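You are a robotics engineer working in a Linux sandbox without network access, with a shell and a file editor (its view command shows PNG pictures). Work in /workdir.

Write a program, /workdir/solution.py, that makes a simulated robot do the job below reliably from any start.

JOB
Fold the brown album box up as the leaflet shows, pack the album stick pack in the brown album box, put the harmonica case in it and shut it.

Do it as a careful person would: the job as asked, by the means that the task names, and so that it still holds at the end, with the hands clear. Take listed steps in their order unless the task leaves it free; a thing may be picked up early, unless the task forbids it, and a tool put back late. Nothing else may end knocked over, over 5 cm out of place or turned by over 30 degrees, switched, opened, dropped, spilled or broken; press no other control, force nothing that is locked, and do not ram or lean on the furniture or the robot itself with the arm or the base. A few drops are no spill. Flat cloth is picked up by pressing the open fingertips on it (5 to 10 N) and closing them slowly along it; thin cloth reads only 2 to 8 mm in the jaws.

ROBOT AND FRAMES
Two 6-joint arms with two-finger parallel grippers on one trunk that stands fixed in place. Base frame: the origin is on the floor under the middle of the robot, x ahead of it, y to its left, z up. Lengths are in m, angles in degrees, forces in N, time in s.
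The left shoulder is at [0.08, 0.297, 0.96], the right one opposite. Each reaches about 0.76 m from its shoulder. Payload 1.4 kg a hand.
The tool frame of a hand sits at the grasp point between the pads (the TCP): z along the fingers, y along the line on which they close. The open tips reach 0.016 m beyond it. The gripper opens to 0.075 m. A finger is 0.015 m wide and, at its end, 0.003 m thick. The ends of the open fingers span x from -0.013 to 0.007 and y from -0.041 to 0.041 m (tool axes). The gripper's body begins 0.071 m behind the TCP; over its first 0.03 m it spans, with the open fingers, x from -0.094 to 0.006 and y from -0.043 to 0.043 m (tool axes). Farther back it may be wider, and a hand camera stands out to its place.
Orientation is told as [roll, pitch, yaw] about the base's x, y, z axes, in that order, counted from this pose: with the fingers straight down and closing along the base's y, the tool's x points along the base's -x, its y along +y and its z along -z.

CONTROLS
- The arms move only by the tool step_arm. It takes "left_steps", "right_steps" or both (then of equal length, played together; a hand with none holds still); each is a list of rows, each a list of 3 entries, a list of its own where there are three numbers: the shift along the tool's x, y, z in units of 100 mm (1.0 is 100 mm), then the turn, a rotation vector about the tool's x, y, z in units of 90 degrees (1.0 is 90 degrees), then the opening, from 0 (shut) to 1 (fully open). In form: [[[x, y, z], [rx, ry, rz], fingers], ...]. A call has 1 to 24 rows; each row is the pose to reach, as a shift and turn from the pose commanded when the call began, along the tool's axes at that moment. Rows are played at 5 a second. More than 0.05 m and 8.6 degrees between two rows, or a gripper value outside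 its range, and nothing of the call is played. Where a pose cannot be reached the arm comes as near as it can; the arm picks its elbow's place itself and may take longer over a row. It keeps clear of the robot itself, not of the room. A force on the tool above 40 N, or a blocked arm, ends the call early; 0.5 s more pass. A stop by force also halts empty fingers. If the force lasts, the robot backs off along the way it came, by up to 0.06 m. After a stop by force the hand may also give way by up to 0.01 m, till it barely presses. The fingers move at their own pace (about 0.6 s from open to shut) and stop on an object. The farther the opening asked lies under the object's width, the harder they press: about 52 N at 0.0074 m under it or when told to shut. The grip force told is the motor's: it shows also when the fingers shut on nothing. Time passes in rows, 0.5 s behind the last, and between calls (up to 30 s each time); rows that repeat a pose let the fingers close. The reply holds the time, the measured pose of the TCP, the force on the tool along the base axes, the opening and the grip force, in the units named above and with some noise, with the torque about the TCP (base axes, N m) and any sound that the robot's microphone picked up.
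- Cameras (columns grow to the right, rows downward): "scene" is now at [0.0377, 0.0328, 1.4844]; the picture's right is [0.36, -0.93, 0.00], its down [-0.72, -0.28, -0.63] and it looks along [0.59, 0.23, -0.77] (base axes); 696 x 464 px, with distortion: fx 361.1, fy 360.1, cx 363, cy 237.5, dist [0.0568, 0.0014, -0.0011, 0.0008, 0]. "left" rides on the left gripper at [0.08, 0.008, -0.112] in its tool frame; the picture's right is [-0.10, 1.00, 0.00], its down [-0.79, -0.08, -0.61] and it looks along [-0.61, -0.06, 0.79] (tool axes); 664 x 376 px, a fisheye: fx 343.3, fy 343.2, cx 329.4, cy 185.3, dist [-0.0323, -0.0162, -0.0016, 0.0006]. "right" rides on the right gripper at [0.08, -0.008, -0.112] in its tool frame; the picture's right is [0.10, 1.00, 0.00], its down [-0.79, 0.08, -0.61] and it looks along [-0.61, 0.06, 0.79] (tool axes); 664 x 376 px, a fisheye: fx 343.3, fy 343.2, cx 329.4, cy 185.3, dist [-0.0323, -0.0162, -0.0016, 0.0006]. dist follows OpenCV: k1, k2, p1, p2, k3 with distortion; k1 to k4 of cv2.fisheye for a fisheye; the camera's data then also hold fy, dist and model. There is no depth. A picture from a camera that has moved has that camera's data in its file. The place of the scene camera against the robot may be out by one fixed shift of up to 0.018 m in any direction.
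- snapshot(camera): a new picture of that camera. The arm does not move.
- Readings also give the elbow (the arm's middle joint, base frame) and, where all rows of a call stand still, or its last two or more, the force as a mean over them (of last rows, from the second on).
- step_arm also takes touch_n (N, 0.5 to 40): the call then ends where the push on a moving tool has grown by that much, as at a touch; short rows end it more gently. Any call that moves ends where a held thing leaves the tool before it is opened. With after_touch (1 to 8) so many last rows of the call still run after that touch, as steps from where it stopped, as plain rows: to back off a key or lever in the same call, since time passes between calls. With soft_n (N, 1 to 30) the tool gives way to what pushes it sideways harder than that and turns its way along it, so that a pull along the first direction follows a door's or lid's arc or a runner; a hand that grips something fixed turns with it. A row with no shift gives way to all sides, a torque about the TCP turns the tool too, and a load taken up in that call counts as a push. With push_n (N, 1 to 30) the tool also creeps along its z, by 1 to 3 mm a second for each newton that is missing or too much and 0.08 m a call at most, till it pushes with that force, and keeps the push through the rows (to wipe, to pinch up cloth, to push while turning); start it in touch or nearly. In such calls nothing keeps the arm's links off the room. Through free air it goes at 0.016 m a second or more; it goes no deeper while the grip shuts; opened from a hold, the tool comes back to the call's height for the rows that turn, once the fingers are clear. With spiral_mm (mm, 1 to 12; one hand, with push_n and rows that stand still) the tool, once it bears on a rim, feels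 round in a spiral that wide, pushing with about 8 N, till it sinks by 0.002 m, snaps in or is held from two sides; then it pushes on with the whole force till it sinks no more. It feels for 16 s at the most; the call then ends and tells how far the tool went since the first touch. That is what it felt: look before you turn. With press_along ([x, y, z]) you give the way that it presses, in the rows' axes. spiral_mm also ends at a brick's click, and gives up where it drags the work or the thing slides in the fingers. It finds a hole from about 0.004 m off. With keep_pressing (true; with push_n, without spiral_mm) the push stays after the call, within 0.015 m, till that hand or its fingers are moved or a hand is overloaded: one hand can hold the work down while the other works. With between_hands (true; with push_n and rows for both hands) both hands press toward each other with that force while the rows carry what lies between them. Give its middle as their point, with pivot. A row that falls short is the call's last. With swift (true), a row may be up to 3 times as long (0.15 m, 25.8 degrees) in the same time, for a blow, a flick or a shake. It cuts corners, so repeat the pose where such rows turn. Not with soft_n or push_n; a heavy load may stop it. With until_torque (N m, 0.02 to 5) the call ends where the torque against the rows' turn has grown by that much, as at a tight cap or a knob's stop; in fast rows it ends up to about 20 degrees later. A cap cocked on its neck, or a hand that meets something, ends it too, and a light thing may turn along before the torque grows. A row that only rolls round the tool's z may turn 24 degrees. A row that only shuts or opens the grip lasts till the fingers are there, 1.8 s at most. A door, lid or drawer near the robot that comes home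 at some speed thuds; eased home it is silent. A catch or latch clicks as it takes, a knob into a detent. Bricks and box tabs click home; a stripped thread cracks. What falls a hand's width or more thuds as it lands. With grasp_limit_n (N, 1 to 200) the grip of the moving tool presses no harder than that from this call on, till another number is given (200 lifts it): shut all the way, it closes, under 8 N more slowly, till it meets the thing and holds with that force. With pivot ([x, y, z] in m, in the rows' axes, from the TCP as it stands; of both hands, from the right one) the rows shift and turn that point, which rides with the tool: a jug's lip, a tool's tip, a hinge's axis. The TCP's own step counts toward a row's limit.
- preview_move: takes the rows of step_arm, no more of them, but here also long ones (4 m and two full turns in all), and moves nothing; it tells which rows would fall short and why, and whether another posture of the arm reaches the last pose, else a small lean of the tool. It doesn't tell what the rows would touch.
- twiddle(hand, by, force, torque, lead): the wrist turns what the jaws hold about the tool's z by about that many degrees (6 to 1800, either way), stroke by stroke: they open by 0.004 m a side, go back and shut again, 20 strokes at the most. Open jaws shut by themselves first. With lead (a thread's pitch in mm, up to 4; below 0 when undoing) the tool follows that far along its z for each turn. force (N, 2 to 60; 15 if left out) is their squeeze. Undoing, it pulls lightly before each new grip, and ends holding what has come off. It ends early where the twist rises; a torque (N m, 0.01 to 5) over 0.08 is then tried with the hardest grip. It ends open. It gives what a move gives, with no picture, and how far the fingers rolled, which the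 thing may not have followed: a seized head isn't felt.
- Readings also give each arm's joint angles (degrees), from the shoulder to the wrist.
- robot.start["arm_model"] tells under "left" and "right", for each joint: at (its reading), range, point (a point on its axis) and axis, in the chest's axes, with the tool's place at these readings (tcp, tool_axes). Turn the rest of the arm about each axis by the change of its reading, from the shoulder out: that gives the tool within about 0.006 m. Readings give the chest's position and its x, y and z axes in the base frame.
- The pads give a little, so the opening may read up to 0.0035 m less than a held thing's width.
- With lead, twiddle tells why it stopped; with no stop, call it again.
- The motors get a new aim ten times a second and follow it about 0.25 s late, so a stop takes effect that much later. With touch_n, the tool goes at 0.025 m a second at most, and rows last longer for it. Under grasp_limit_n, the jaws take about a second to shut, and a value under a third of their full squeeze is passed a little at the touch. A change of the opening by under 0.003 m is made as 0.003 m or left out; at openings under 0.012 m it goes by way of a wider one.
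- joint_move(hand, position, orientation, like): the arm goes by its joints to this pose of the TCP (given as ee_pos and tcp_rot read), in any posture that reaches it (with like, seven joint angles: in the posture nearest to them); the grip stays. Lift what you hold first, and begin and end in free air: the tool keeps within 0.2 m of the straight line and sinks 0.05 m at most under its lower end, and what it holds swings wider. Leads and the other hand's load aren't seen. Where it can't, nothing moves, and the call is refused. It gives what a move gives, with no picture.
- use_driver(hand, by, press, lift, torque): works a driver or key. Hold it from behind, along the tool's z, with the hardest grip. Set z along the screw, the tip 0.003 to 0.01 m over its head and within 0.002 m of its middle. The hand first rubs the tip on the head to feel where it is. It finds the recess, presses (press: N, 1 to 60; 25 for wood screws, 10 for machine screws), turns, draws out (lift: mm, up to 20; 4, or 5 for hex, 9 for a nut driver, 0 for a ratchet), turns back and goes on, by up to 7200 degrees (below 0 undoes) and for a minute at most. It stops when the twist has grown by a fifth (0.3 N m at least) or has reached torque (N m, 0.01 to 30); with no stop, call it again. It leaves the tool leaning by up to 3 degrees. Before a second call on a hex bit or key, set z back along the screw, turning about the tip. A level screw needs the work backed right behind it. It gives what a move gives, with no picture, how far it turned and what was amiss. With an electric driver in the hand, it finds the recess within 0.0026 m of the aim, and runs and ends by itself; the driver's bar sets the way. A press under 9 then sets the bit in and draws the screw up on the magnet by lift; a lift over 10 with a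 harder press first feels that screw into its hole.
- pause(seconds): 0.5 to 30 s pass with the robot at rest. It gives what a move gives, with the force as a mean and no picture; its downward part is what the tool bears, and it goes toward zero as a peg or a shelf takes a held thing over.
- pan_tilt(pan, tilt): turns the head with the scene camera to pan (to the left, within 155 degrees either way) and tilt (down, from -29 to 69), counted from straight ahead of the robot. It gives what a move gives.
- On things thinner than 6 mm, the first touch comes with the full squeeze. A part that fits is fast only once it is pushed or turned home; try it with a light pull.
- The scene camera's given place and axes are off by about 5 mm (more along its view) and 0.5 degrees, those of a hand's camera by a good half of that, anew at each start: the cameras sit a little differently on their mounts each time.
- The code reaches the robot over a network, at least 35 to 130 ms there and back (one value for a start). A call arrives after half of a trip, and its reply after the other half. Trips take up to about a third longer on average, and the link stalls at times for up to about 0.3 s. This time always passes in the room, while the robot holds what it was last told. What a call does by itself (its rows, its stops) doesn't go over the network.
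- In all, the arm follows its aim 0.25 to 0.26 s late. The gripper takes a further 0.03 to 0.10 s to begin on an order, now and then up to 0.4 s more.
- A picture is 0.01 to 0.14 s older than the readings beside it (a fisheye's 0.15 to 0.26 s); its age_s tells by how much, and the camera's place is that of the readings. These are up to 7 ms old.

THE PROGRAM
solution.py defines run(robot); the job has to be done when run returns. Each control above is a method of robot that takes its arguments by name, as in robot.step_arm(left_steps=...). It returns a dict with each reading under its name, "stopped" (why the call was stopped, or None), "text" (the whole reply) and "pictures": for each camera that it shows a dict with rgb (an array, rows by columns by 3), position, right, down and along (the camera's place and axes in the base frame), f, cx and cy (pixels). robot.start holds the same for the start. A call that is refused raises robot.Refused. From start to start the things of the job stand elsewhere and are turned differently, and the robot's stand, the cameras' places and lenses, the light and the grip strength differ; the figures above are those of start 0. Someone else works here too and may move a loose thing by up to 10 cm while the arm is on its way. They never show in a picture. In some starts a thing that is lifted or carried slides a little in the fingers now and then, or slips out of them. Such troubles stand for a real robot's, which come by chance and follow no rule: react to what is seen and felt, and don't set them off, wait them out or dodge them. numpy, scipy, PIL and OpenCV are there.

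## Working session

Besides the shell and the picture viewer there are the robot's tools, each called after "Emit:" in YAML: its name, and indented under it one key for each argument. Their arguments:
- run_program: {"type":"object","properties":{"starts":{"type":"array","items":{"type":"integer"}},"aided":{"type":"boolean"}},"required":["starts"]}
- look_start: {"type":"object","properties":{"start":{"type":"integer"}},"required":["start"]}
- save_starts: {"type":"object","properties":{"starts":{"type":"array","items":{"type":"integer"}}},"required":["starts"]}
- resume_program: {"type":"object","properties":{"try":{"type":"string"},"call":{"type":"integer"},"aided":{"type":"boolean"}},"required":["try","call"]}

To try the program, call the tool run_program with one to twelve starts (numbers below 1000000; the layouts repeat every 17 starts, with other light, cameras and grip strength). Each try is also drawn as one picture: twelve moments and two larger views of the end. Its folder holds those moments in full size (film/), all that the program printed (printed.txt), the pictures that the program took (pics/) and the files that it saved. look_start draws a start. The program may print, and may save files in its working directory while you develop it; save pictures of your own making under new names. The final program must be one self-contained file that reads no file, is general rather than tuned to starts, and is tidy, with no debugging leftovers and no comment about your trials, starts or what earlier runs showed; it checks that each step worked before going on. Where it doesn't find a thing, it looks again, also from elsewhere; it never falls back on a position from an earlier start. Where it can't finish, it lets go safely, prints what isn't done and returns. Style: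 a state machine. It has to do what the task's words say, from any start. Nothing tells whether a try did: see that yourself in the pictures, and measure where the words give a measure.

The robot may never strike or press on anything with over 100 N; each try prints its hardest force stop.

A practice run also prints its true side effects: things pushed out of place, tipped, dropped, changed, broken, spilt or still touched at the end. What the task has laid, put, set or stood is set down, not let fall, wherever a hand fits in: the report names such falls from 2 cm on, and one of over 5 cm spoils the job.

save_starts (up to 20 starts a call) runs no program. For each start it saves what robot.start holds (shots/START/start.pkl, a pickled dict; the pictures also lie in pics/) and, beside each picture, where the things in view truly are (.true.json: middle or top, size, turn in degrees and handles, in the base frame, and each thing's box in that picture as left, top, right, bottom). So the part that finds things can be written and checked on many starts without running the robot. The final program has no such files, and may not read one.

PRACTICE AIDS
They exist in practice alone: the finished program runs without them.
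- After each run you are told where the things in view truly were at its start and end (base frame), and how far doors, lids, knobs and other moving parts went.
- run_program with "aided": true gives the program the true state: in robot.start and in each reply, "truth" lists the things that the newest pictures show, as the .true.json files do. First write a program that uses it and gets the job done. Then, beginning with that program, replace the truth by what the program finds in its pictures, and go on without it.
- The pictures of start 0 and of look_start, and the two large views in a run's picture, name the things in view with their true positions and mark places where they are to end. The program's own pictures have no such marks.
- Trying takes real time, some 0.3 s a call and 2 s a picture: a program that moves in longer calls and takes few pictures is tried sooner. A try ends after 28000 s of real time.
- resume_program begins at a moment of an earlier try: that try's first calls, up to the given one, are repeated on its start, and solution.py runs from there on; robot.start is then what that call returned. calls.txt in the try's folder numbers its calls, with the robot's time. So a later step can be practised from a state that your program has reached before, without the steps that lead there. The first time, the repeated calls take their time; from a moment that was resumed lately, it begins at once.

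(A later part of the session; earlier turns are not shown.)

```bash
cd /workdir/dev; cat src/70_job.py
```

```text
# ---------------------------------------------------------------- the job

EARS = ("front ear L", "front ear R", "back ear L", "back ear R")
LOCKED = {"front": 89.4, "top": 85, "inner": 94, "side L": 89.3, "side R": 89.3, "front ear L": 89.6, "front ear R": 89.6}


class Job(Bench):
    """The states of the job. Each does one piece of work, looks at what came of it and names the next state."""

    # What is left to do in each state, and how often it may be entered.
    STATES = {
        "survey": ("find the blank and the items", 1),
        "calibrate": ("measure the hands against the blank", 1),
        "sides": ("fold the sides up", 40),
        "ears": ("turn the ears in", 20),
        "front": ("roll the front wall over the ears and lock it", 8),
        "seam": ("make sure that the front wall is locked", 12),
        "pack": ("pack the items", 16),
        "fetch": ("draw an item nearer", 8),
        "wings": ("fold the lid's wings and flap", 40),
        "lid": ("bring the lid over", 5),
        "tuck": ("tuck the flap in and press the lid shut", 10),
        "check": ("make sure that the lid stays shut", 6),
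    }

    AFTER_SETBACK = {"front": "seam", "lid": "check", "tuck": "check"}

    def __init__(self, robot):
        super().__init__(robot)
        self.goals = {}         # how far each crease is to be overbent next time
        self.ironed = dict.fromkeys(CREASES, 0)
        self.pressings = 0      # how often the front wall was pressed to lock it
        self.cast = None        # the arms that shut the lid, and their ways
        self.steps = {}
        flips, leans = (1, -1), (0, 10, -10, 20, -20)
        for crease in ("side L", "side R"):
            self.steps[crease] = Role(ROOT, Folder, [crease], (0, 25, -25), flips, leans)
        for crease in EARS:
            self.steps[crease] = Role(ROOT, EarTurner, [crease], flips, (0, 15, 30))
        self.steps["front"] = Relay(Role(["left"], Pitcher, *Pitcher.WAYS), Role(["left"], Presser, *Presser.WAYS),
                                    Role(["right"], Roller, *Roller.WAYS))
        for crease, along in (("wing R", -15), ("wing L", 15), ("flap", 0)):
            self.steps[crease] = Role(ROOT, Folder, [crease], [along], flips, leans)
        self.steps["lid"] = Duet(Role(["left"], Closer, *Closer.WAYS), Role(["right"], Tucker, *Tucker.WAYS))

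    def ahead(self, step):
        """This step and the next few that are still to be done."""
        later = list(self.steps)[list(self.steps).index(step) + 1:]
        return [self.steps[name] for name in [step] + [n for n in later if n not in CREASES or self.angle(n) < 75][:6]]

    # -- finding things

    def survey(self, attempt):
        self.park_both()
        belief, chart = self.belief, Chart(WORKSPACE, 0.75, 0.005)
        blank = Chart((0, 0), 0.37, 0.005).fill(CARD.slabs(CARD.frames((0, 0, 0), {})), 0.02)
        for view in self.head_views():
            footing, _ = chart.search(chart.warp(belief.camera(view)[0], view.card), blank, 180)
            belief.reset(belief.part["box"], [*footing.place[:2] * 1000, footing.turn], (30, 30, 5))
            x, cov, share = belief.fit_card(view, belief.x, (5, 3, 3))
            if share > 0.55:
                belief.x, belief.cov, self.overview = x, cov, view
                if self.map_table(view):
                    return "calibrate"
        raise Trouble("the blank, the items and the leaflet are not all to be seen")

    def map_table(self, view):
        """Reads the table, the leaflet and the items from a picture by the head's camera."""
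        camera, items = self.belief.camera(view)[0], packing_list()
        table, leaflet = find_table_and_leaflet(view, camera, self.belief.frames())
        if table is None or not all(item.find(view, camera, table) for item in items):
            return False
        self.site, self.loose = Site(table, leaflet), items
        return True

    def calibrate(self, attempt):
        for hand in ("right", "left"):
            arm, seen = self.call_on(hand), 0
            for place, lean, roll, bank in (((-10, 30, 150), 10, 0, 0), ((-30, -20, 110), 20, 70, 10),
                                            ((-20, 60, 120), 0, -70, -10), ((-10, -40, 90), 30, -20, 0)):
                at = on_card(self.belief.frames(), *place)
                away = (at - ROOT[hand]) * (1, 1, 0)
                at += unit(away) * (np.clip(np.linalg.norm(away), 0.3, 0.47) - np.linalg.norm(away))
                pose = Pose(at, rot(unit(away) * bank) @ facing(bearing(away), lean, roll), FULL_OPEN)
                if self.site.room(hand, [pose])[0] > 5:
                    self.travel(arm, pose)
                    view = self.rig.view(hand)
                    if not seen:
                        self.belief.fit_fingers(view)
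                    seen += locate(self.belief, view, span=0.06, turn=8)
            if not seen:
                raise Trouble(f"the {hand} hand's camera does not find the blank")
        self.park_both()
        view = self.rig.view("scene")       # brings the head's camera into line with the hands
        self.belief.loosen(self.belief.part["scene"][:3], 5)
        x, cov, share = self.belief.fit_card(view, self.belief.x, (9, 5, 3, 3))
        if not (self.belief.adopt(Fit(share, x, cov), 0.55) and self.map_table(view)):
            self.map_table(self.overview)
        self.planner, self.overview = Planner(self.site, self.belief.box), None
        return "sides"

    def sight(self, item, arm, pose):
        """Measures an item with a hand's camera; tells whether it lay where it was thought to."""
        before = item.footing
        for up in (0, 0.05):
            self.travel(arm, pose.but(at=pose.at + EZ * up))
            if self.spot_items([item], self.rig.view(arm.hand), screened=not self.is_in_box(item)):
                turn = wrap(item.footing.turn - before.turn, 180)
                item.footing = Footing(item.footing.place, before.turn + turn)
                return np.linalg.norm(item.footing.place - before.place) < 0.02 and abs(turn) < 12
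        self.park_both()
        if not any(self.spot_items([item], view) for view in self.head_views()):
            raise Trouble(f"the {item.name} is not to be seen")
        return False

    # -- folding

    def fold(self, crease, overbend):
        """Gives a short panel the one stroke that suits how far up it stands."""
        (arm, way), = self.make_room(self.ahead(crease))
        stroke, angle = self.get_ready(arm, Folder, way), self.angle(crease)
        under = [stroke.toe((stroke.length + 8, up), stroke.scooping_tilt(angle), 50) for up in (0, 50)]
        if angle >= 42:
            goal = stroke.iron(arm, angle, self.goals.get(crease, overbend))
            self.touched(**{crease: (angle - 8, 75, 110)})
        elif stroke.edge_height(angle) > 12 and self.site.room(arm.hand, under)[0] > 2:
            stroke.scoop(arm, angle)
            self.touched(**{crease: (0, 54, 75)})
        else:
            stroke.lift(arm, angle)
            self.touched(**{crease: (0, angle + 12, 55)})
        self.get_ready(arm, Folder, way)
        if angle >= 42:
            self.goals[crease] = min(goal + np.clip(1.6 * (88 - self.angle(crease)), 4, 12), 172)
        if angle < 65 and self.angle(crease) < angle + 2:
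            self.steps[crease].shun(arm, way)
        self.ironed[crease] += angle >= 65

    def stands(self, crease, least):
        """Whether a panel is far enough up; a little less will do for each time that it has been gone over."""
        return self.angle(crease) >= least - 3 * self.ironed[crease] and crease not in self.unsure

    def sides(self, attempt):
        low = [side for side in ("side L", "side R") if not self.stands(side, 84)]
        if not low:
            return "ears"
        self.fold(max(low, key=lambda side: (self.angle(side) > 8, self.steps[side].best(self.site, [self.belief.box])[0])),
                  145)
        return "sides"

    def ears(self, attempt):
        for crease in EARS:
            least, overbend = (79, 148) if crease.startswith("front") else (83, 158)
            if (self.angle(crease) < least or crease in self.unsure) and self.goals.get(crease, 0) < 180:
                if crease.startswith("back") and not self.locked and self.route_for(self.ahead(crease))[1] < 6:
                    continue        # there is room for this ear only once the front is folded
                (arm, way), = self.make_room(self.ahead(crease))
                self.look(arm, EarTurner(self.belief.frames(), *way).vantage(self.angle(crease)))
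                if self.angle(crease) >= least:
                    return "ears"
                goal = min(self.goals.get(crease, overbend), 166)
                EarTurner(self.belief.frames(), *way).swing(arm, self.angle(crease), goal)
                self.touched(**{crease: (0, 85, 110)})
                self.look(arm, EarTurner(self.belief.frames(), *way).vantage(85))
                self.goals[crease] = self.goals.get(crease, overbend) + 9 * (self.angle(crease) > 65)
                return "ears"
        return "pack" if self.locked else "front"

    def front(self, attempt):
        (holder, grip), (arm, way) = self.make_room(self.ahead("front"))
        self.park(holder)
        roller = self.get_ready(arm, Roller, way)
        self.travel(arm, roller.pose((170, 170), 0, -30, 0))
        hold, roller = self.get_ready(holder, Pitcher, grip), Roller(self.belief.frames(), *way)
        if self.angle("front") < 30 and min(self.angle(ear) for ear in EARS[:2]) < 70:
            return "ears"
        hold.hinge = np.clip(max(78.3 + 56.7 * cos(self.angle(ear)) for ear in EARS[2:]), HALF_Y, 131)  # ears prop it up
        hold.take(holder)
        planned = roller.origin
        if not roller.roll(arm, holder, hold, self.angle("front"), self.angle("top") + self.angle("inner")):
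            raise Setback
        hold.origin = holder.here().at - (hold.pose(0).at - hold.origin)
        hold.leave(holder)
        self.belief.reset(self.belief.part["box"], self.belief.box + (roller.origin - planned) * (1000, 1000, 0), (5, 5, 3))
        self.belief.x = self.belief.bent(self.belief.x, LOCKED)
        for sequel in self.steps["front"].sequels(self.site, self.belief.box, ("right", way))[:4]:
            presser = Presser(self.belief.frames(), *sequel)
            if self.travel(holder, presser.pose(45)) and holder.glide(presser.pose(8)):
                break
            self.park(holder)
        else:
            raise Setback
        roller.lock(arm, holder, presser)
        self.pressings += 1
        self.park(holder)
        self.travel(arm, roller.vantage())
        return "seam"

    def seam(self, attempt):
        clicked = self.rig.clicks >= 2
        self.touched(back=(0, 5, 20))
        if not (clicked and self.glance(self.arms["right"], 0.04, 6)):
            self.park_both()
            guesses = [((45, 60, 85), (25, 50, 80)), ((30, 50, 80), (0, 10, 25)), ((0, 3, 30), (0, 1, 10))] \
                + [((80, 89, 92), (83, 90, 96))] * bool(self.pressings or clicked)
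            self.tell_apart(None, [dict(front=front, top=roll, inner=roll, back=(0, 6, 20))
                                   for front, roll in guesses[::-1 if clicked else 1]])
            if self.angle("front") < 84 or not clicked and self.angle("top") + self.angle("inner") < 160:
                self.rig.clicks = 0
                self.touched(**{ear: (20, self.angle(ear), 105) for ear in EARS[:2]})
                return "front"
            if not clicked and self.pressings < 3:
                return "front"
        self.locked = list(LOCKED)
        self.belief.reset([self.belief.slot(crease) for crease in LOCKED], list(LOCKED.values()), 0.05)
        return "ears"

    # -- packing

    def grasps(self, item, hand, lean):
        """The room that a hand with this lean has at an item, and the footing from which it has the most."""
        packer, rated = Packer(self.belief.frames(), item, 0, lean), []
        for turn in (0, 180):
            footing = Footing(item.footing.place, item.footing.turn + turn)
            low = packer.pose(footing, 0, 16)
            rated.append((min(self.site.room(hand, [low, packer.pose(footing, 60, 16), packer.vantage(footing)])[0],
                              self.leeway(low.tcp, low.R, low.width, item) + 4), footing))
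        return max(rated, key=lambda r: r[0])

    def carrying_room(self, hand, way):
        """The room that a hand has all the way from an item to its berth, less what that way costs."""
        packer = Packer(self.belief.frames(), *way)
        room, footing = self.grasps(packer.item, hand, packer.lean)
        poses = packer.outline + packer.way(hand, footing, self.obstacles(packer.item))
        room = min(room + 6, self.site.room(hand, poses)[0])
        return room - packer.cost * np.clip(room / 20, 0, 0.7)

    def is_in_box(self, item):
        corners = (item.corners() - on_card(self.belief.frames(), 0, 0, 0)) @ self.belief.frames()[0][0]
        return (abs(corners).max(0)[:2] < (0.09, 0.072)).all()

    def pack(self, attempt):
        if not self.loose:
            return "wings"
        item = self.loose[0]
        role = Role(ROOT, Packer, [item], *Packer.WAYS)
        role.strokes = {cast: packer for cast, packer in role.strokes.items()
                        if self.grasps(item, cast[0][0], packer.lean)[0] > 6}
        if not role.strokes or self.planner.chart(role).max() < 6:
            return "fetch"
        self.make_room([role] + self.ahead("wing R"))
        room, hand, way = max(((self.carrying_room(hand, way), hand, way) for (hand, way), in role.strokes),
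                              key=lambda r: r[0])
        if room < 1:
            return "fetch"
        arm = self.call_on(hand)
        packer = self.get_ready(arm, Packer, way)
        item.footing = self.grasps(item, hand, packer.lean)[1]
        if not self.sight(item, arm, packer.vantage(item.footing)):
            return "pack"
        self.watcher = None
        set_down = packer.take(arm) and packer.carry(arm, self.obstacles(item))
        if set_down:
            item.footing = packer.berth
        packer.release(arm)
        self.sight(item, arm, packer.vantage(item.footing))
        if set_down and self.is_in_box(item):
            self.loose.remove(item)
        self.touched()
        return "pack"

    def fetch(self, attempt):
        item, rated = self.loose[0], []
        if self.is_in_box(item):
            self.loose.remove(item)
            return "pack"
        for hand, (lean, roll) in product(ROOT, Puller.WAYS):
            puller, start = Puller(hand, item, lean, roll), item.footing.place
            low = puller.pose(start, press=4)
            room = min(self.site.room(hand, [low, puller.pose(start, 35)])[0], self.leeway(low.tcp, low.R, 0, item))
            if room > 2:
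                goal, worth = self.clear_spot(puller)
                rated.append((worth + 6 * min(room, 10) - lean / 4, puller, goal))
        if not rated:
            raise Trouble(f"the {item.name} is out of reach")
        _, puller, goal = max(rated, key=lambda r: r[0])
        arm, start = self.call_on(puller.hand), item.footing.place
        outlook = ROOT[arm.hand] + unit((start - ROOT[arm.hand]) * (1, 1, 0)) * min(
            np.linalg.norm((start - ROOT[arm.hand])[:2]) - 0.04, 0.56)
        pose = Pose((*outlook[:2], TABLE + 0.11), facing(bearing(start - ROOT[arm.hand]), 25), FULL_OPEN)
        if self.sight(item, arm, pose):
            self.travel(arm, puller.pose(item.footing.place, 35))
            puller.draw(arm, goal)
            item.footing = Footing(goal, item.footing.turn)
            self.sight(item, arm, Pose(goal + EZ * 0.11, facing(bearing(goal - ROOT[arm.hand]), 10), FULL_OPEN))
        return "pack"

    def clear_spot(self, puller):
        """The best place to which an item can be drawn, and its worth."""
        item, root, things = puller.item, ROOT[puller.hand], self.obstacles(puller.item)[:, :2]
        start, rim = item.footing.place, item.top()[::2] - item.footing.place
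        goals = start + [(*polar(r, a), 0) for r in np.arange(0.04, 0.3, 0.025) for a in range(0, 360, 15)]
        reach, apart = np.linalg.norm((goals - root)[:, :2], axis=1), cKDTree(things)
        clear = apart.query((np.linspace(start, goals, 9)[:, :, None] + rim)[..., :2])[0].min(-1)
        clear = np.minimum(clear, self.site.clearance(np.linspace(start, goals, 9)) - 0.06)
        worth = 1000 * (np.minimum(clear[-1], 0.045) * 3 + np.minimum(self.site.inside_edge(goals), 0.1) * 2
                        - np.maximum(abs(reach - 0.41) - 0.05, 0) - np.linalg.norm(goals - start, axis=1) / 10)
        worth -= 1000 * ((clear.min(0) < np.minimum(clear[0] - 0.003, 0.015)) | (self.site.inside_edge(goals) < 0.05))
        for i in np.argsort(-worth)[:70]:
            way = [puller.pose(place) for place in np.linspace(start, goals[i], 8)[1:]]
            if self.site.room(puller.hand, [puller.pose(goals[i], up) for up in (0, 50)])[0] > 4 \
                    and min(self.leeway(pose.tcp, pose.R, 0, item) for pose in way) > 8:
                return goals[i], worth[i]
        return start, -1000

    # -- shutting

    def wings(self, attempt):
        for crease, least in (("wing R", 42), ("wing L", 42), ("flap", 38), ("wing L", 88), ("wing R", 88)):
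            if not self.stands(crease, least):
                self.fold(crease, 164)
                return "wings"
        return "lid"

    def lid_angles(self):
        return [self.angle(crease) for crease in ("back", "lid", "flap")]

    def watch_lid(self, total, flap):
        """Measures the lid, which should stand at about these angles, by the few edges that the tucking hand sees."""
        self.belief.reset(self.belief.slot("back"), 89, 1.5)
        self.touched(lid=(total - 103, total - 89, total - 75), flap=flap)
        return self.glance(self.cast[1][0], least=0.52)

    def lid(self, attempt):
        (closer, reach), (arm, way) = self.cast = self.make_room(self.ahead("lid"))
        self.park(closer)
        tucker, start = self.get_ready(arm, Tucker, way), self.lid_angles()[:2]
        lid = self.get_ready(closer, Closer, reach) if sum(start) < 35 else Closer(self.belief.frames(), *reach)
        self.travel(closer, lid.entry(*start))
        tucker.hold_down(arm)
        taken = arm.here().at
        misses = 0
        for went in lid.sweep(closer, *start):
            misses += not went
            if misses > 2 or (abs(arm.here().at - taken) > (0.025, 0.025, 0.012)).any():
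                raise Setback
        lid.origin = lid.origin + (arm.here().at - taken) * (1, 1, 0)
        if not lid.settle(closer):
            lid.leave(closer)
            raise Setback
        arm.glide(tucker.hold(press=2), tucker.pose((15, 66), 0, -40, 0), tucker.pose((45, 85), 0, -45, 0), tucker.aside())
        return "tuck"

    def set_ajar(self):
        """Lets the closing hand bring the lid to where the flap can be bent under; tells whether it holds it there."""
        ((closer, reach), (arm, way)), seen = self.cast, False
        for _ in range(3):
            if self.watch_lid(Closer.AJAR, (30, min(self.angle("flap"), 60), 75)):
                lid, total, seen = Closer(self.belief.frames(), *reach), sum(self.lid_angles()[:2]), True
                if not lid.bear(closer, total):
                    return False
                for _ in range(2):
                    self.rig.follow({closer: lid.astride(lid.AJAR)}, 0.012)
                    closer.lead = closer.lead * EZ
                if abs(total - lid.AJAR) < 5:
                    break
            elif not seen:
                arm.glide(Tucker(self.belief.frames(), *way).aside(0.03))
        return seen

    def tuck(self, attempt):
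        (closer, reach), (arm, way) = self.cast
        if self.set_ajar():
            tucker, (back, _, flap) = Tucker(self.belief.frames(), *way), self.lid_angles()
            if not (tucker.bend(arm, closer, back, Closer.AJAR, flap) and self.watch_lid(156, (85, 95, 105))):
                tucker.withdraw(arm, closer)
                return "tuck"
            tucker = Tucker(self.belief.frames(), *way)
            tucker.lower(arm, closer)
            tucker.press(arm)
            if not self.is_shut(arm, ((88, 60, 55), (55, 45, 55))) and self.angle("back") > 78 and self.angle("lid") > 50:
                return "tuck"
        Closer(self.belief.frames(), *reach).leave(closer)
        self.let_go()
        return "check"

    def is_shut(self, arm, other_ways):
        """Whether the lid is down, rather than standing in one of these other ways."""
        self.tell_apart(arm, [dict(back=(back - 12, back, min(back + 12, 91)), lid=(lid - 15, lid, lid + 15),
                                   flap=(15, flap, 95)) for back, lid, flap in ((89, 85, 87), *other_ways)])
        return sum(self.lid_angles()[:2]) > 172

    def check(self, attempt):
        self.rig.call("pause", seconds=10)
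        sprung = ((89, 55, 55), (62, 52, 55), (40, 60, 55), (50, 20, 55), (25, 15, 55), (5, 15, 55))
        return "done" if self.is_shut(None, sprung) else "lid"

    def work(self, state="survey"):
        entered = dict.fromkeys(self.STATES, 0)
        try:
            while state != "done":
                if entered[state] == self.STATES[state][1]:
                    raise Trouble("it did not come right in several tries")
                entered[state] += 1
                try:
                    state = getattr(self, state)(entered[state] - 1)
                except Setback:
                    self.let_go()
                    state = self.AFTER_SETBACK.get(state, state)
            print("The box is folded, packed and shut.")
        except (Trouble, self.rig.robot.Refused) as trouble:
            left = [task for task, _ in list(self.STATES.values())[list(self.STATES).index(state):]]
            print(f"Stopped, as {trouble}. Not done: {'; '.join(left)}.")
            self.let_go()


def run(robot):
    Job(robot).work()
```

```bash
cd /workdir; sed -n '/^== wings 0/,$p' runs/103_start126/log.txt | cut -c1-200 | head -150; ls runs/103_start126 runs/103_start126/film
```

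```text
== wings 0 call 315 t=637 back=8 beL=90 beR=91 front=89 feL=90 feR=90 inner=95 sL=89 sR=89 top=84
ROOM [('l', 'wing R', -15, -1, 0)] '9') [421.5 196.7  27.1]
316 travel L w75
317 LOOK l FAIL 0.00 dbox[  51.3 -132.3  -14.7]
318 travel L w75
319 LOOK l FAIL 0.00 dbox[  51.3 -132.3  -14.7]
319 LOOK l FAIL 0.00 dbox[  51.3 -132.3  -14.7] beL=89/90 beR=91/91
320 travel L w75
321 pan_tilt
323 LOOK s ok 0.89 dbox[ 0.9 -3.4 -0.2]
SETBACK ['wrapped', 'wings', 'fold', 'get_ready', 'look']
== wings 1 call 323 t=649 
PLACE [371.1 325.6  41.5] -> [440.  220.   46.4] 8 18 cpu 0
324 travel L w75
325 LOOK l ok 0.77 dbox[-0.  -4.3 -0.8]
326 take L (-98,26,27) w32
327 take L (-98,27,27) w2 g59
328 slide_box L (-116,-107,27) w2 g59 box(440,224,47)
329 leave L (-116,-107,28) w28
330 leave L (-117,-108,82) w28
331 travel L w75
332 LOOK l ok 0.84 dbox[-0.6 -3.1 -0.7]
ROOM [('l', 'wing R', -15, 1, 0)] '18') [439.4 220.5  46.4]
333 travel L w75
334 LOOK l ok 0.82 dbox[-0.2 -3.4 -0.7]
335 scoop L B(-8,9) A(46,-12) th-22 w58
336 scoop L B(-8,4) A(47,-17) th-21 w58
337 scoop L B(-3,1) A(44,-16) th-20 w50 back=7
338 scoop L B(15,-10) A(29,-15) th-22 w15 g13 back=4 lid=-3 wR=9 box(435,218,47,t2)
339 scoop L B(8,7) A(13,5) th-23 w5 g48 lid=-0 wR=42 box(428,214,47,t4)
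340 scoop L B(-4,16) A(-1,16) th-9 w3 g38 wR=69
341 scoop L B(-22,18) A(-20,19) th17 w2 g59 wR=104
342 scoop L B(-18,60) A(35,60) th-0 w53 back=8 wR=51 box(431,218,48)
343 travel L w75
344 LOOK l ok 0.73 dbox[ 1.7 -1.7  0.1] wR=52/51
== wings 2 call 344 t=684 
PLACE [432.5 216.3  47.8] -> [520.  100.   16.4] 10 12 cpu 0
345 travel L w75
346 LOOK l ok 0.81 dbox[-0.9 -2.2 -0.3]
347 take L (-97,26,29) w32
348 take L (-97,26,29) w2 g59
349 slide_box L (-92,-72,29) w2 g59 box(523,107,17)
350 leave L (-92,-72,29) w28
351 leave L (-92,-70,82) w28
352 travel L w75
353 LOOK l ok 0.72 dbox[-1.  -4.6 -0.4]
ROOM [('l', 'wing L', 15, 1, 0)] '12') [521.8 102.2  16.7]
354 travel L w75
355 travel L w75
356 LOOK l ok 0.98 dbox[-0.4 -4.4 -0.4]
357 scoop L B(-4,9) A(48,-12) th-22 w56
358 scoop L B(-3,4) A(49,-16) th-21 w56
359 scoop L B(3,0) A(48,-16) th-20 w48
360 scoop L B(12,-3) A(48,-16) th-19 w38 back=6 lid=-2 box(522,109,19) STOP row 2 (left hand): F at 40 N (the readings are from after the stop); the commanded pose is now the measured one l F[0.4, 0.3
361 scoop R (-478,-507,276) w75
362 scoop L B(4,12) A(6,12) th-25 w2 g59 wL=64 box(536,107,17,t4)
363 scoop L B(-1,19) A(1,19) th-9 w2 g59 wL=80 box(530,109,17,t2)
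364 scoop L B(-15,24) A(-13,25) th18 w2 g59 wL=106 box(528,110,17,t2)
365 scoop L B(-17,63) A(39,63) th0 w56 wL=53 box(527,111,16)
366 travel L w75
367 LOOK l ok 0.99 dbox[ 0.2 -5.2 -0.1] wL=52/53
== wings 3 call 367 t=724 
ROOM [('l', 'flap', 0, 1, 0)] '25') [527.5 105.4  15.8]
368 travel L w75
369 LOOK l ok 0.85 dbox[-0.9 -6.  -0.3]
370 scoop L B(-7,12) A(50,-6) th-17 w60
371 scoop L B(-10,5) A(47,-13) th-17 w60
372 scoop L B(-12,-0) A(37,-16) th-17 w52
373 scoop L B(14,-6) A(26,-10) th-19 w13 g10 flap=41 lid=0 box(527,106,16,t4) STOP left-tool
374 scoop L B(12,-7) A(24,-11) th-19 w12 g9 R (-475,-515,277) w75
375 scoop L B(8,3) A(11,2) th-20 w3 g8 flap=68 box(529,109,16,t4)
376 scoop L B(-1,17) A(1,17) th-7 w2 g59 flap=78 box(530,105,16)
377 scoop L B(-11,29) A(-10,30) th20 w2 g59 flap=101 box(529,107,16)
378 scoop L B(-17,64) A(36,64) th0 w53 back=9 flap=50
379 travel L w75
380 LOOK l ok 0.80 dbox[-0.9 -5.  -0.5] flap=52/50
== wings 4 call 380 t=745 
ROOM [('l', 'wing L', 15, 1, 0)] '9') [527.1 101.1  15.7]
381 travel L w75
382 LOOK l ok 0.94 dbox[-0.3 -4.1 -0.5]
383 iron L B(-41,10) A(34,7) th-2 w75 back=6 lid=-2
384 iron L B(-38,2) A(37,-1) th-2 w75 lid=-0 box(528,107,16,t5)
385 iron L B(-36,1) A(34,-2) th-2 w70
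386 iron L B(-35,1) A(17,11) th10 w53 wL=81
387 iron L B(-35,2) A(-2,20) th29 w37 wL=116
388 iron L B(-34,2) A(-14,15) th33 w24 wL=144
389 iron L B(-31,2) A(-23,8) th33 w10 wL=166
391 iron L B(-35,66) A(40,66) th0 w75 lid=-2 wL=98 box(527,106,16)
392 travel L w75
393 LOOK l ok 0.88 dbox[ 0.9 -4.7 -0. ] wL=92/98
== wings 5 call 393 t=776 
PLACE [527.7 101.7  16.3] -> [480.   20.   28.4] 7 8 cpu 0
394 travel L w75
395 travel L w75
396 LOOK l ok 0.69 dbox[-1.4 -5.4 -0.6] wL=92/98
397 take L (-97,28,30) w32
398 take L (-98,30,27) w2 g58
399 slide_box L (-167,-57,29) w2 g59 box(481,26,29)
400 leave L (-166,-58,30) w28
401 leave L (-167,-59,83) w28
402 travel L w75
403 LOOK l ok 0.86 dbox[-2.  -5.5 -0.6] wL=92/98
ROOM [('l', 'wing R', -15, 1, -20)] '9') [479.   20.7  28.6]
404 travel L w75
405 LOOK l ok 0.77 dbox[-2.8 -4.6 -0.8] wR=54/51
406 iron L B(-42,9) A(33,7) th-2 w75
407 iron L B(-42,2) A(33,-1) th-2 w75 box(481,27,29,t5)
408 iron L B(-43,1) A(29,-2) th-2 w72 lid=0
409 iron L B(-41,1) A(13,11) th10 w55 wR=78
410 iron L B(-41,2) A(-7,22) th30 w40 wR=113
411 iron L B(-39,2) A(-19,15) th32 w24 wR=139
412 iron L B(-37,3) A(-25,11) th33 w14 wR=157
414 iron L B(-43,68) A(32,67) th-0 w75 lid=-3 wR=92 box(481,26,30)
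415 travel L w75
416 LOOK l ok 0.77 dbox[-2.1 -2.8 -0.4] wR=92/92
== wings 6 call 416 t=821 
== lid 0 call 416 t=821 back=6 beL=90 beR=90 flap=50 front=89 feL=90 feR=90 inner=95 lid=-3 sL=90 sR=89 top=84 wL=98 wR=92
ROOM [('l', 1, 15), ('r', -1, 25)] '10') [478.9  23.2  29.4]
417 travel L w75
418 travel R w0 g45
419 LOOK r ok 0.90 dbox[-2. -2. -0.]
420 travel L w75
421 LOOK l ok 0.87 dbox[-2.1 -4.3  0.3]
422 travel L w0 g43
423 hold_down R B(-1,88) A(-1,88) th-40 w0 g45
424 hold_down R B(-2,58) A(-2,58) th-40 w0 g45
425 hold_down R B(-3,52) A(-3,52) th-40 w0 g45
426 hold_down R B(-7,53) A(-7,53) th-40 w0 g46
427 pry L B(236,15) A(236,15) th-50 w0 g43
428 pry L B(225,7) A(225,7) th-50 w0 g44
429 pry L B(223,-0) A(223,-0) th-50 w0 g43
430 pry L B(196,2) A(196,2) th-51 w0 g44
431 pry L B(136,134) A(136,134) th-50 w0 g44 lid=12
432 pry L B(179,167) A(179,167) th-50 w0 g43 lid=-3
433 pry L B(245,62) A(245,62) th-50 w0 g43
434 lift L B(190,11) A(190,11) th-50 w0 g44 back=10 lid=-1 box(481,28,30)
435 lift L B(70,171) A(70,171) th-50 w0 g44 back=60 lid=12
436 lift L B(36,89) A(36,89) th-50 w0 g44 back=67 lid=7
437 stand_up L B(36,57) A(36,57) th-51 w0 g44 back=61
438 stand_up L B(25,60) A(25,60) th-49 w0 g43 back=70 lid=4
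439 stand_up L B(10,62) A(10,62) th-47 w0 g43 back=83
440 stand_up L B(2,63) A(2,63) th-45 w0 g43 back=90
441 stand_up L B(-10,116) A(-10,116) th-44 w0 g44 lid=11
442 stand_up L B(-30,117) A(-30,117) th-45 w0 g43 lid=25
443 stand_up L B(-45,108) A(-45,108) th-46 w0 g43 lid=37
444 stand_up L B(-46,95) A(-46,95) th-47 w0 g44 lid=46
445 sweep L B(-42,93) A(-42,93) th-36 w0 g43
446 sweep L B(-44,92) A(-44,92) th-36 w0 g44
447 sweep L B(-41,92) A(20,49) th-36 w75
448 settle L B(-37,83) A(24,41) th-35 w75 lid=48
runs/103_start126:
calls.txt
ck0024.bin
ck0037.bin
ck0048.bin
ck0061.bin
ck0074.bin
ck0086.bin
ck0112.bin
ck0122.bin
ck0145.bin
ck0155.bin
ck0167.bin
ck0177.bin
ck0189.bin
ck0200.bin
ck0211.bin
ck0232.bin
ck0274.bin
ck0275.bin
ck0293.bin
ck0315.bin
ck0323.bin
ck0344.bin
ck0367.bin
ck0380.bin
ck0393.bin
ck0416.bin
ck0453.bin
ck0481.bin
film
film.png
g0473.pkl
g0485.pkl
i0281.pkl
i0293.pkl
i0297.pkl
i0309.pkl
i0311.pkl
log.txt
pics
printed.txt
solution.py
v0007.pkl
v0009.pkl
v0011.pkl
v0013.pkl
v0016.pkl
v0018.pkl
v0020.pkl
v0022.pkl
v0026.pkl
v0037.pkl
v0048.pkl
v0050.pkl
v0061.pkl
v0074.pkl
v0076.pkl
v0086.pkl
v0089.pkl
v0096.pkl
v0098.pkl
v0101.pkl
v0112.pkl
v0122.pkl
v0125.pkl
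v0132.pkl
v0134.pkl
v0145.pkl
v0155.pkl
v0157.pkl
v0167.pkl
v0177.pkl
v0180.pkl
v0189.pkl
v0191.pkl
v0200.pkl
v0202.pkl
v0211.pkl
v0214.pkl
v0221.pkl
v0223.pkl
v0232.pkl
v0236.pkl
v0239.pkl
v0275.pkl
v0279.pkl
v0295.pkl
v0317.pkl
v0319.pkl
v0323.pkl
v0325.pkl
v0332.pkl
v0334.pkl
v0344.pkl
v0346.pkl
v0353.pkl
v0356.pkl
v0367.pkl
v0369.pkl
v0380.pkl
v0382.pkl
v0393.pkl
v0396.pkl
v0403.pkl
v0405.pkl
v0416.pkl
v0419.pkl
v0421.pkl
v0454.pkl
v0463.pkl

runs/103_start126/film:
00_0s.png
01_36s.png
02_83s.png
03_124s.png
04_172s.png
05_242s.png
06_380s.png
07_526s.png
08_637s.png
09_723s.png
10_890s.png
11_958s.png
```

```bash
cd /workdir/dev; cat src/65_bench.py
```

```text
# ---------------------------------------------------------------- the robot at its table

class Trouble(Exception):
    """A step cannot be finished."""


class Setback(Exception):
    """A step has to be begun anew."""


class Bench:
    """Looking, moving the hands through free air and sliding the box."""

    def __init__(self, robot):
        self.rig = Rig(robot)
        self.belief, self.arms = self.rig.belief, self.rig.arms
        self.site = self.planner = None
        self.loose = []         # the items that still lie on the table
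        self.unsure = {}        # the range in which each crease may be that was worked since the last look
        self.locked = ()        # the creases that can move no more
        self.watcher = None     # the arm that took the last look, if nothing was touched since
        self.poor_looks = 0     # how often of late only the head's camera found the card

    def angle(self, crease):
        return self.belief.angles()[crease]

    def obstacles(self, but=None):
        """Points on the tops of the things on the table."""
        return np.vstack([CARD.points(self.belief.frames(), slice(1, None, 9))]
                         + [item.top() for item in self.loose if item is not but])

    def leeway(self, p, R, width, but=None):
        """How far a hand at these poses is, in mm, from the things on the table."""
        middles, radii = hand_balls(p, R, width)
        apart = middles[..., None, :] - self.obstacles(but)
        apart[..., 2] = np.maximum(apart[..., 2], 0)
        return (np.minimum(np.linalg.norm(apart, axis=-1).min(-1), self.site.clearance(middles)) - radii).min(-1) * 1000

    def headroom(self, arm, p, R, width):
        """How far a hand at these poses is, in mm, from the table, the things on it and the other hand."""
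        other = next(a for a in self.arms.values() if a is not arm)
        (middles, radii), (others, sizes) = hand_balls(p, R, width), hand_balls(*other.tool(), other.width)
        apart = (np.linalg.norm(middles[..., None, :] - others, axis=-1) - sizes).min(-1)
        return np.minimum(self.leeway(p, R, width),
                          (np.minimum(apart, middles[..., 2] - TABLE) - 0.02 - radii).min(-1) * 1000)

    def travel(self, arm, pose):
        """Takes a hand to a pose by the lowest way that is clear."""
        def links(pose, up=0.0, back=0.0):
            home = unit((ROOT[arm.hand] - pose.tcp) * (1, 1, 0))
            q = self.belief.link_angles(arm.hand, pose.tcp + EZ * up + home * back, pose.R)[0]
            return np.clip(q, JOINT_LOW + (1, 1, 18, 1, 1, 1), JOINT_HIGH - 1)

        here, rated = arm.here(), []
        for up, back in ((0, 0), (0.03, 0), (0.07, 0.01), (0.12, 0.04), (0.17, 0.08)):
            path = [links(here), links(here, up, back), links(pose, up, back), links(pose)]
            path = path if up else path[::3]
            samples = np.vstack([np.linspace(a, b, 3 + joint_rows(arm.hand, a, b)) for a, b in zip(path, path[1:])])
            p, R = (np.array(part) for part in zip(*[self.belief.true_link(arm.hand, q) for q in samples]))
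            room = self.headroom(arm, p, R, max(pose.width, arm.width)) if self.site else np.full(2, 99)
            rated.append((min(room.min() - min(room[0] - 4, room[-1] - 4, 30), 0), -up, path))
            if rated[-1][0] == 0:
                break
        return arm.swing(max(rated, key=lambda r: r[:2])[2], pose.aim)

    def park(self, arm):
        heading = 56 * np.sign(ROOT[arm.hand][1])
        pose = Pose(ROOT[arm.hand] + (*polar(0.27, heading), 0.06), facing(heading, 15), FULL_OPEN)
        return np.linalg.norm(arm.here().at - pose.at) < 0.04 or self.travel(arm, pose)

    def park_both(self):
        """Parks the hands; one that finds the other in its way goes again."""
        for arm in [arm for arm in self.arms.values() if not self.park(arm)]:
            self.park(arm)

    def let_go(self):
        """Stops pushing, opens both hands where they are, and takes them back, up and away."""
        low = {arm: [arm.here()] for arm in self.arms.values() if arm.here().at[2] < TABLE + 0.13}
        for arm in self.arms.values():
            arm.lead = np.zeros(3)
        if low:
            self.rig.move(low)
        for arm in reversed(low):
            here = arm.here()
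            loose, back = here.but(width=min(here.width + 0.02, FULL_OPEN)), here.at - here.R[:, 2] * 0.04
            arm.glide(loose, dwell=3, grasp_limit_n=200)
            arm.glide(loose.but(at=back), loose.but(at=(*back[:2], max(back[2], TABLE + 0.1))))
        self.park_both()

    def call_on(self, *hands):
        """Parks the hand that is not needed; gives the first of those that are."""
        for hand, arm in self.arms.items():
            if hand not in hands and not self.park(arm):
                self.park_both()
        return self.arms[hands[0]]

    def touched(self, **unsure):
        """Notes that the card was handled, and between which angles these creases may now stand."""
        self.watcher = None
        self.belief.loosen(self.belief.part["box"], (4, 4, 2))
        for crease, angle in self.belief.angles().items():
            if crease not in self.locked:
                self.belief.loosen(self.belief.slot(crease), 1.5 if abs(angle) > 3 else 0.2)
        for crease, (low, likely, high) in unsure.items():
            self.belief.reset(self.belief.slot(crease), likely, 4)
            self.unsure[crease] = (low, high)

    def glance(self, arm, span=0.03, turn=4, doubting=False, least=0.6):
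        """Measures the card with a hand's camera as it is, if need be doubting all creases; tells whether it could."""
        view = self.rig.view(arm.hand)
        standing = {crease: (angle - 22, angle + 22) for crease, angle in self.belief.angles().items()
                    if angle > 30 and crease not in self.locked}
        found = locate(self.belief, view, self.unsure, span, turn, least) \
            or doubting and locate(self.belief, view, {**standing, **self.unsure}, span, turn)
        if found:
            self.watcher, self.unsure = arm, {}
        return found

    def look(self, arm, pose):
        """Measures the card with a hand's camera at this pose; where that fails, from higher up and with the head's."""
        if self.watcher is arm and np.linalg.norm(arm.here().tcp - pose.tcp) < 0.025 \
                and np.linalg.norm(rotvec(arm.here().R.T @ pose.R)) < 12:
            return
        self.belief.loosen(self.belief.part["box"], (1, 1, 0.3))
        before = self.belief.box
        for up, span, turn in ((0, 0.03, 4), (0.05, 0.06, 12)):
            self.travel(arm, pose.but(at=pose.at + EZ * up))
            if self.glance(arm, span, turn, up > 0, np.interp(self.poor_looks, (1, 4), (0.6, 0.35))):
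                self.poor_looks = max(self.poor_looks - 0.25, 0)
                if np.linalg.norm((self.belief.box - before) * (1, 1, 3)) > 35:
                    raise Setback
                return
        self.poor_looks += 1
        self.park_both()
        self.belief.loosen(self.belief.part["box"], (15, 15, 6))
        if not any(locate(self.belief, view, self.unsure, 0.15, 40) for view in self.head_views()):
            raise Trouble("the box is not found as it should be")
        raise Setback

    def tell_apart(self, arm, guesses):
        """Finds which of several guesses at the creases is right, with a hand's camera if one is given and will do."""
        self.touched()
        self.unsure = {}
        if arm and best_guess(self.belief, self.rig.view(arm.hand), guesses, 0.04, 6):
            return
        if not any(best_guess(self.belief, view, guesses, *search)
                   for view in self.head_views() for search in ((0.03, 4), (0.14, 32))):
            raise Trouble("the box is not found as it should be")

    def head_views(self):
        """Pictures of the table by the head's camera, each from another direction."""
        for pan, tilt in ((20, 52), (0, 48), (38, 56), (-12, 45)):
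            self.rig.call("pan_tilt", pan=pan, tilt=tilt)
            self.rig.call("pause", seconds=0.5)
            yield self.rig.view("scene")

    def spot_items(self, items, view, screened=False):
        """Measures items in a picture; tells whether all of them were in it."""
        return all([item.find(view, self.belief.camera(view)[0], self.site.table, screened) for item in items])

    def get_ready(self, arm, kind, way):
        """Looks at the card from where a stroke begins; gives that stroke."""
        self.look(arm, kind(self.belief.frames(), *way).outline[0])
        return kind(self.belief.frames(), *way)

    def walls(self):
        """The sides that stand high enough to be taken hold of."""
        return [side for side in ("side L", "side R") if self.angle(side) > 65]

    def grip_for(self, route):
        """A way to hold the box that takes it far along a route, and for how many of its stops; None if there is none."""
        for kind, choices in ((WallHolder, [self.walls()]), (Dragger, [])):
            role = Role(ROOT, kind, *choices, *kind.WAYS)
            for cast in list(role.strokes):
                above = kind(self.belief.frames(), *cast[0][1]).outline[0]
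                if self.leeway(above.tcp, above.R, above.width) < 0:
                    del role.strokes[cast]
            for count in range(len(route), 1, -1) if role.strokes else ():
                rating, ((hand, way),) = role.best(self.site, route[:count])
                if rating > 4:
                    return kind, hand, way, count
        return None

    def slide_box(self, route, kind, hand, way, count):
        """Slides the box along a route, as far as one grip takes it."""
        arm = self.call_on(hand)
        grip = self.get_ready(arm, kind, way)
        if np.linalg.norm((self.belief.box - route[0]) * (1, 1, 3)) > 25:
            return
        grip.take(arm)
        stops = route[:count] + np.linspace(self.belief.box - route[0], 0, count)
        grips = [kind(CARD.frames(stop, self.belief.angles()), *way) for stop in stops[1:]]
        arm.glide(*[grip.sliding(unit((stops[-1] - stops[0]) * (1, 1, 0))) for grip in grips], speed=0.1, spin=30, dwell=2)
        grips[-1].leave(arm)
        self.belief.reset(self.belief.part["box"], stops[-1], (5, 5, 4))
        self.touched()
        self.get_ready(arm, kind, way)

    def route_for(self, steps):
        return self.planner.route(steps, self.belief.box, self.belief.angles(), self.loose)

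    def make_room(self, steps):
        """Slides the box, if need be, till the first of the steps can be done; gives each role's arm and way."""
        for tried in range(7):
            rating, cast = steps[0].best(self.site, [self.belief.box])
            overhang, grip = -self.site.footing(self.belief.box[None])[0] * 1000, None
            rating = min(rating, max(12 - overhang, 1)) if overhang < 85 else 0
            if rating <= 0 or rating < 7 and (self.walls() or overhang > 35) and tried < 3:
                if self.loose and not tried:
                    self.spot_items(self.loose, self.rig.view("scene"))
                route, promised = self.route_for(steps)
                grip = promised >= max(rating + 4, 3) and self.grip_for(route)
            if grip:
                self.slide_box(route, *grip)
            elif rating > 0:
                self.call_on(*[hand for hand, _ in cast])
                return [(self.arms[hand], way) for hand, way in cast]
            else:
                break
        raise Trouble("there is no place for the box where the hands can work on it")
```

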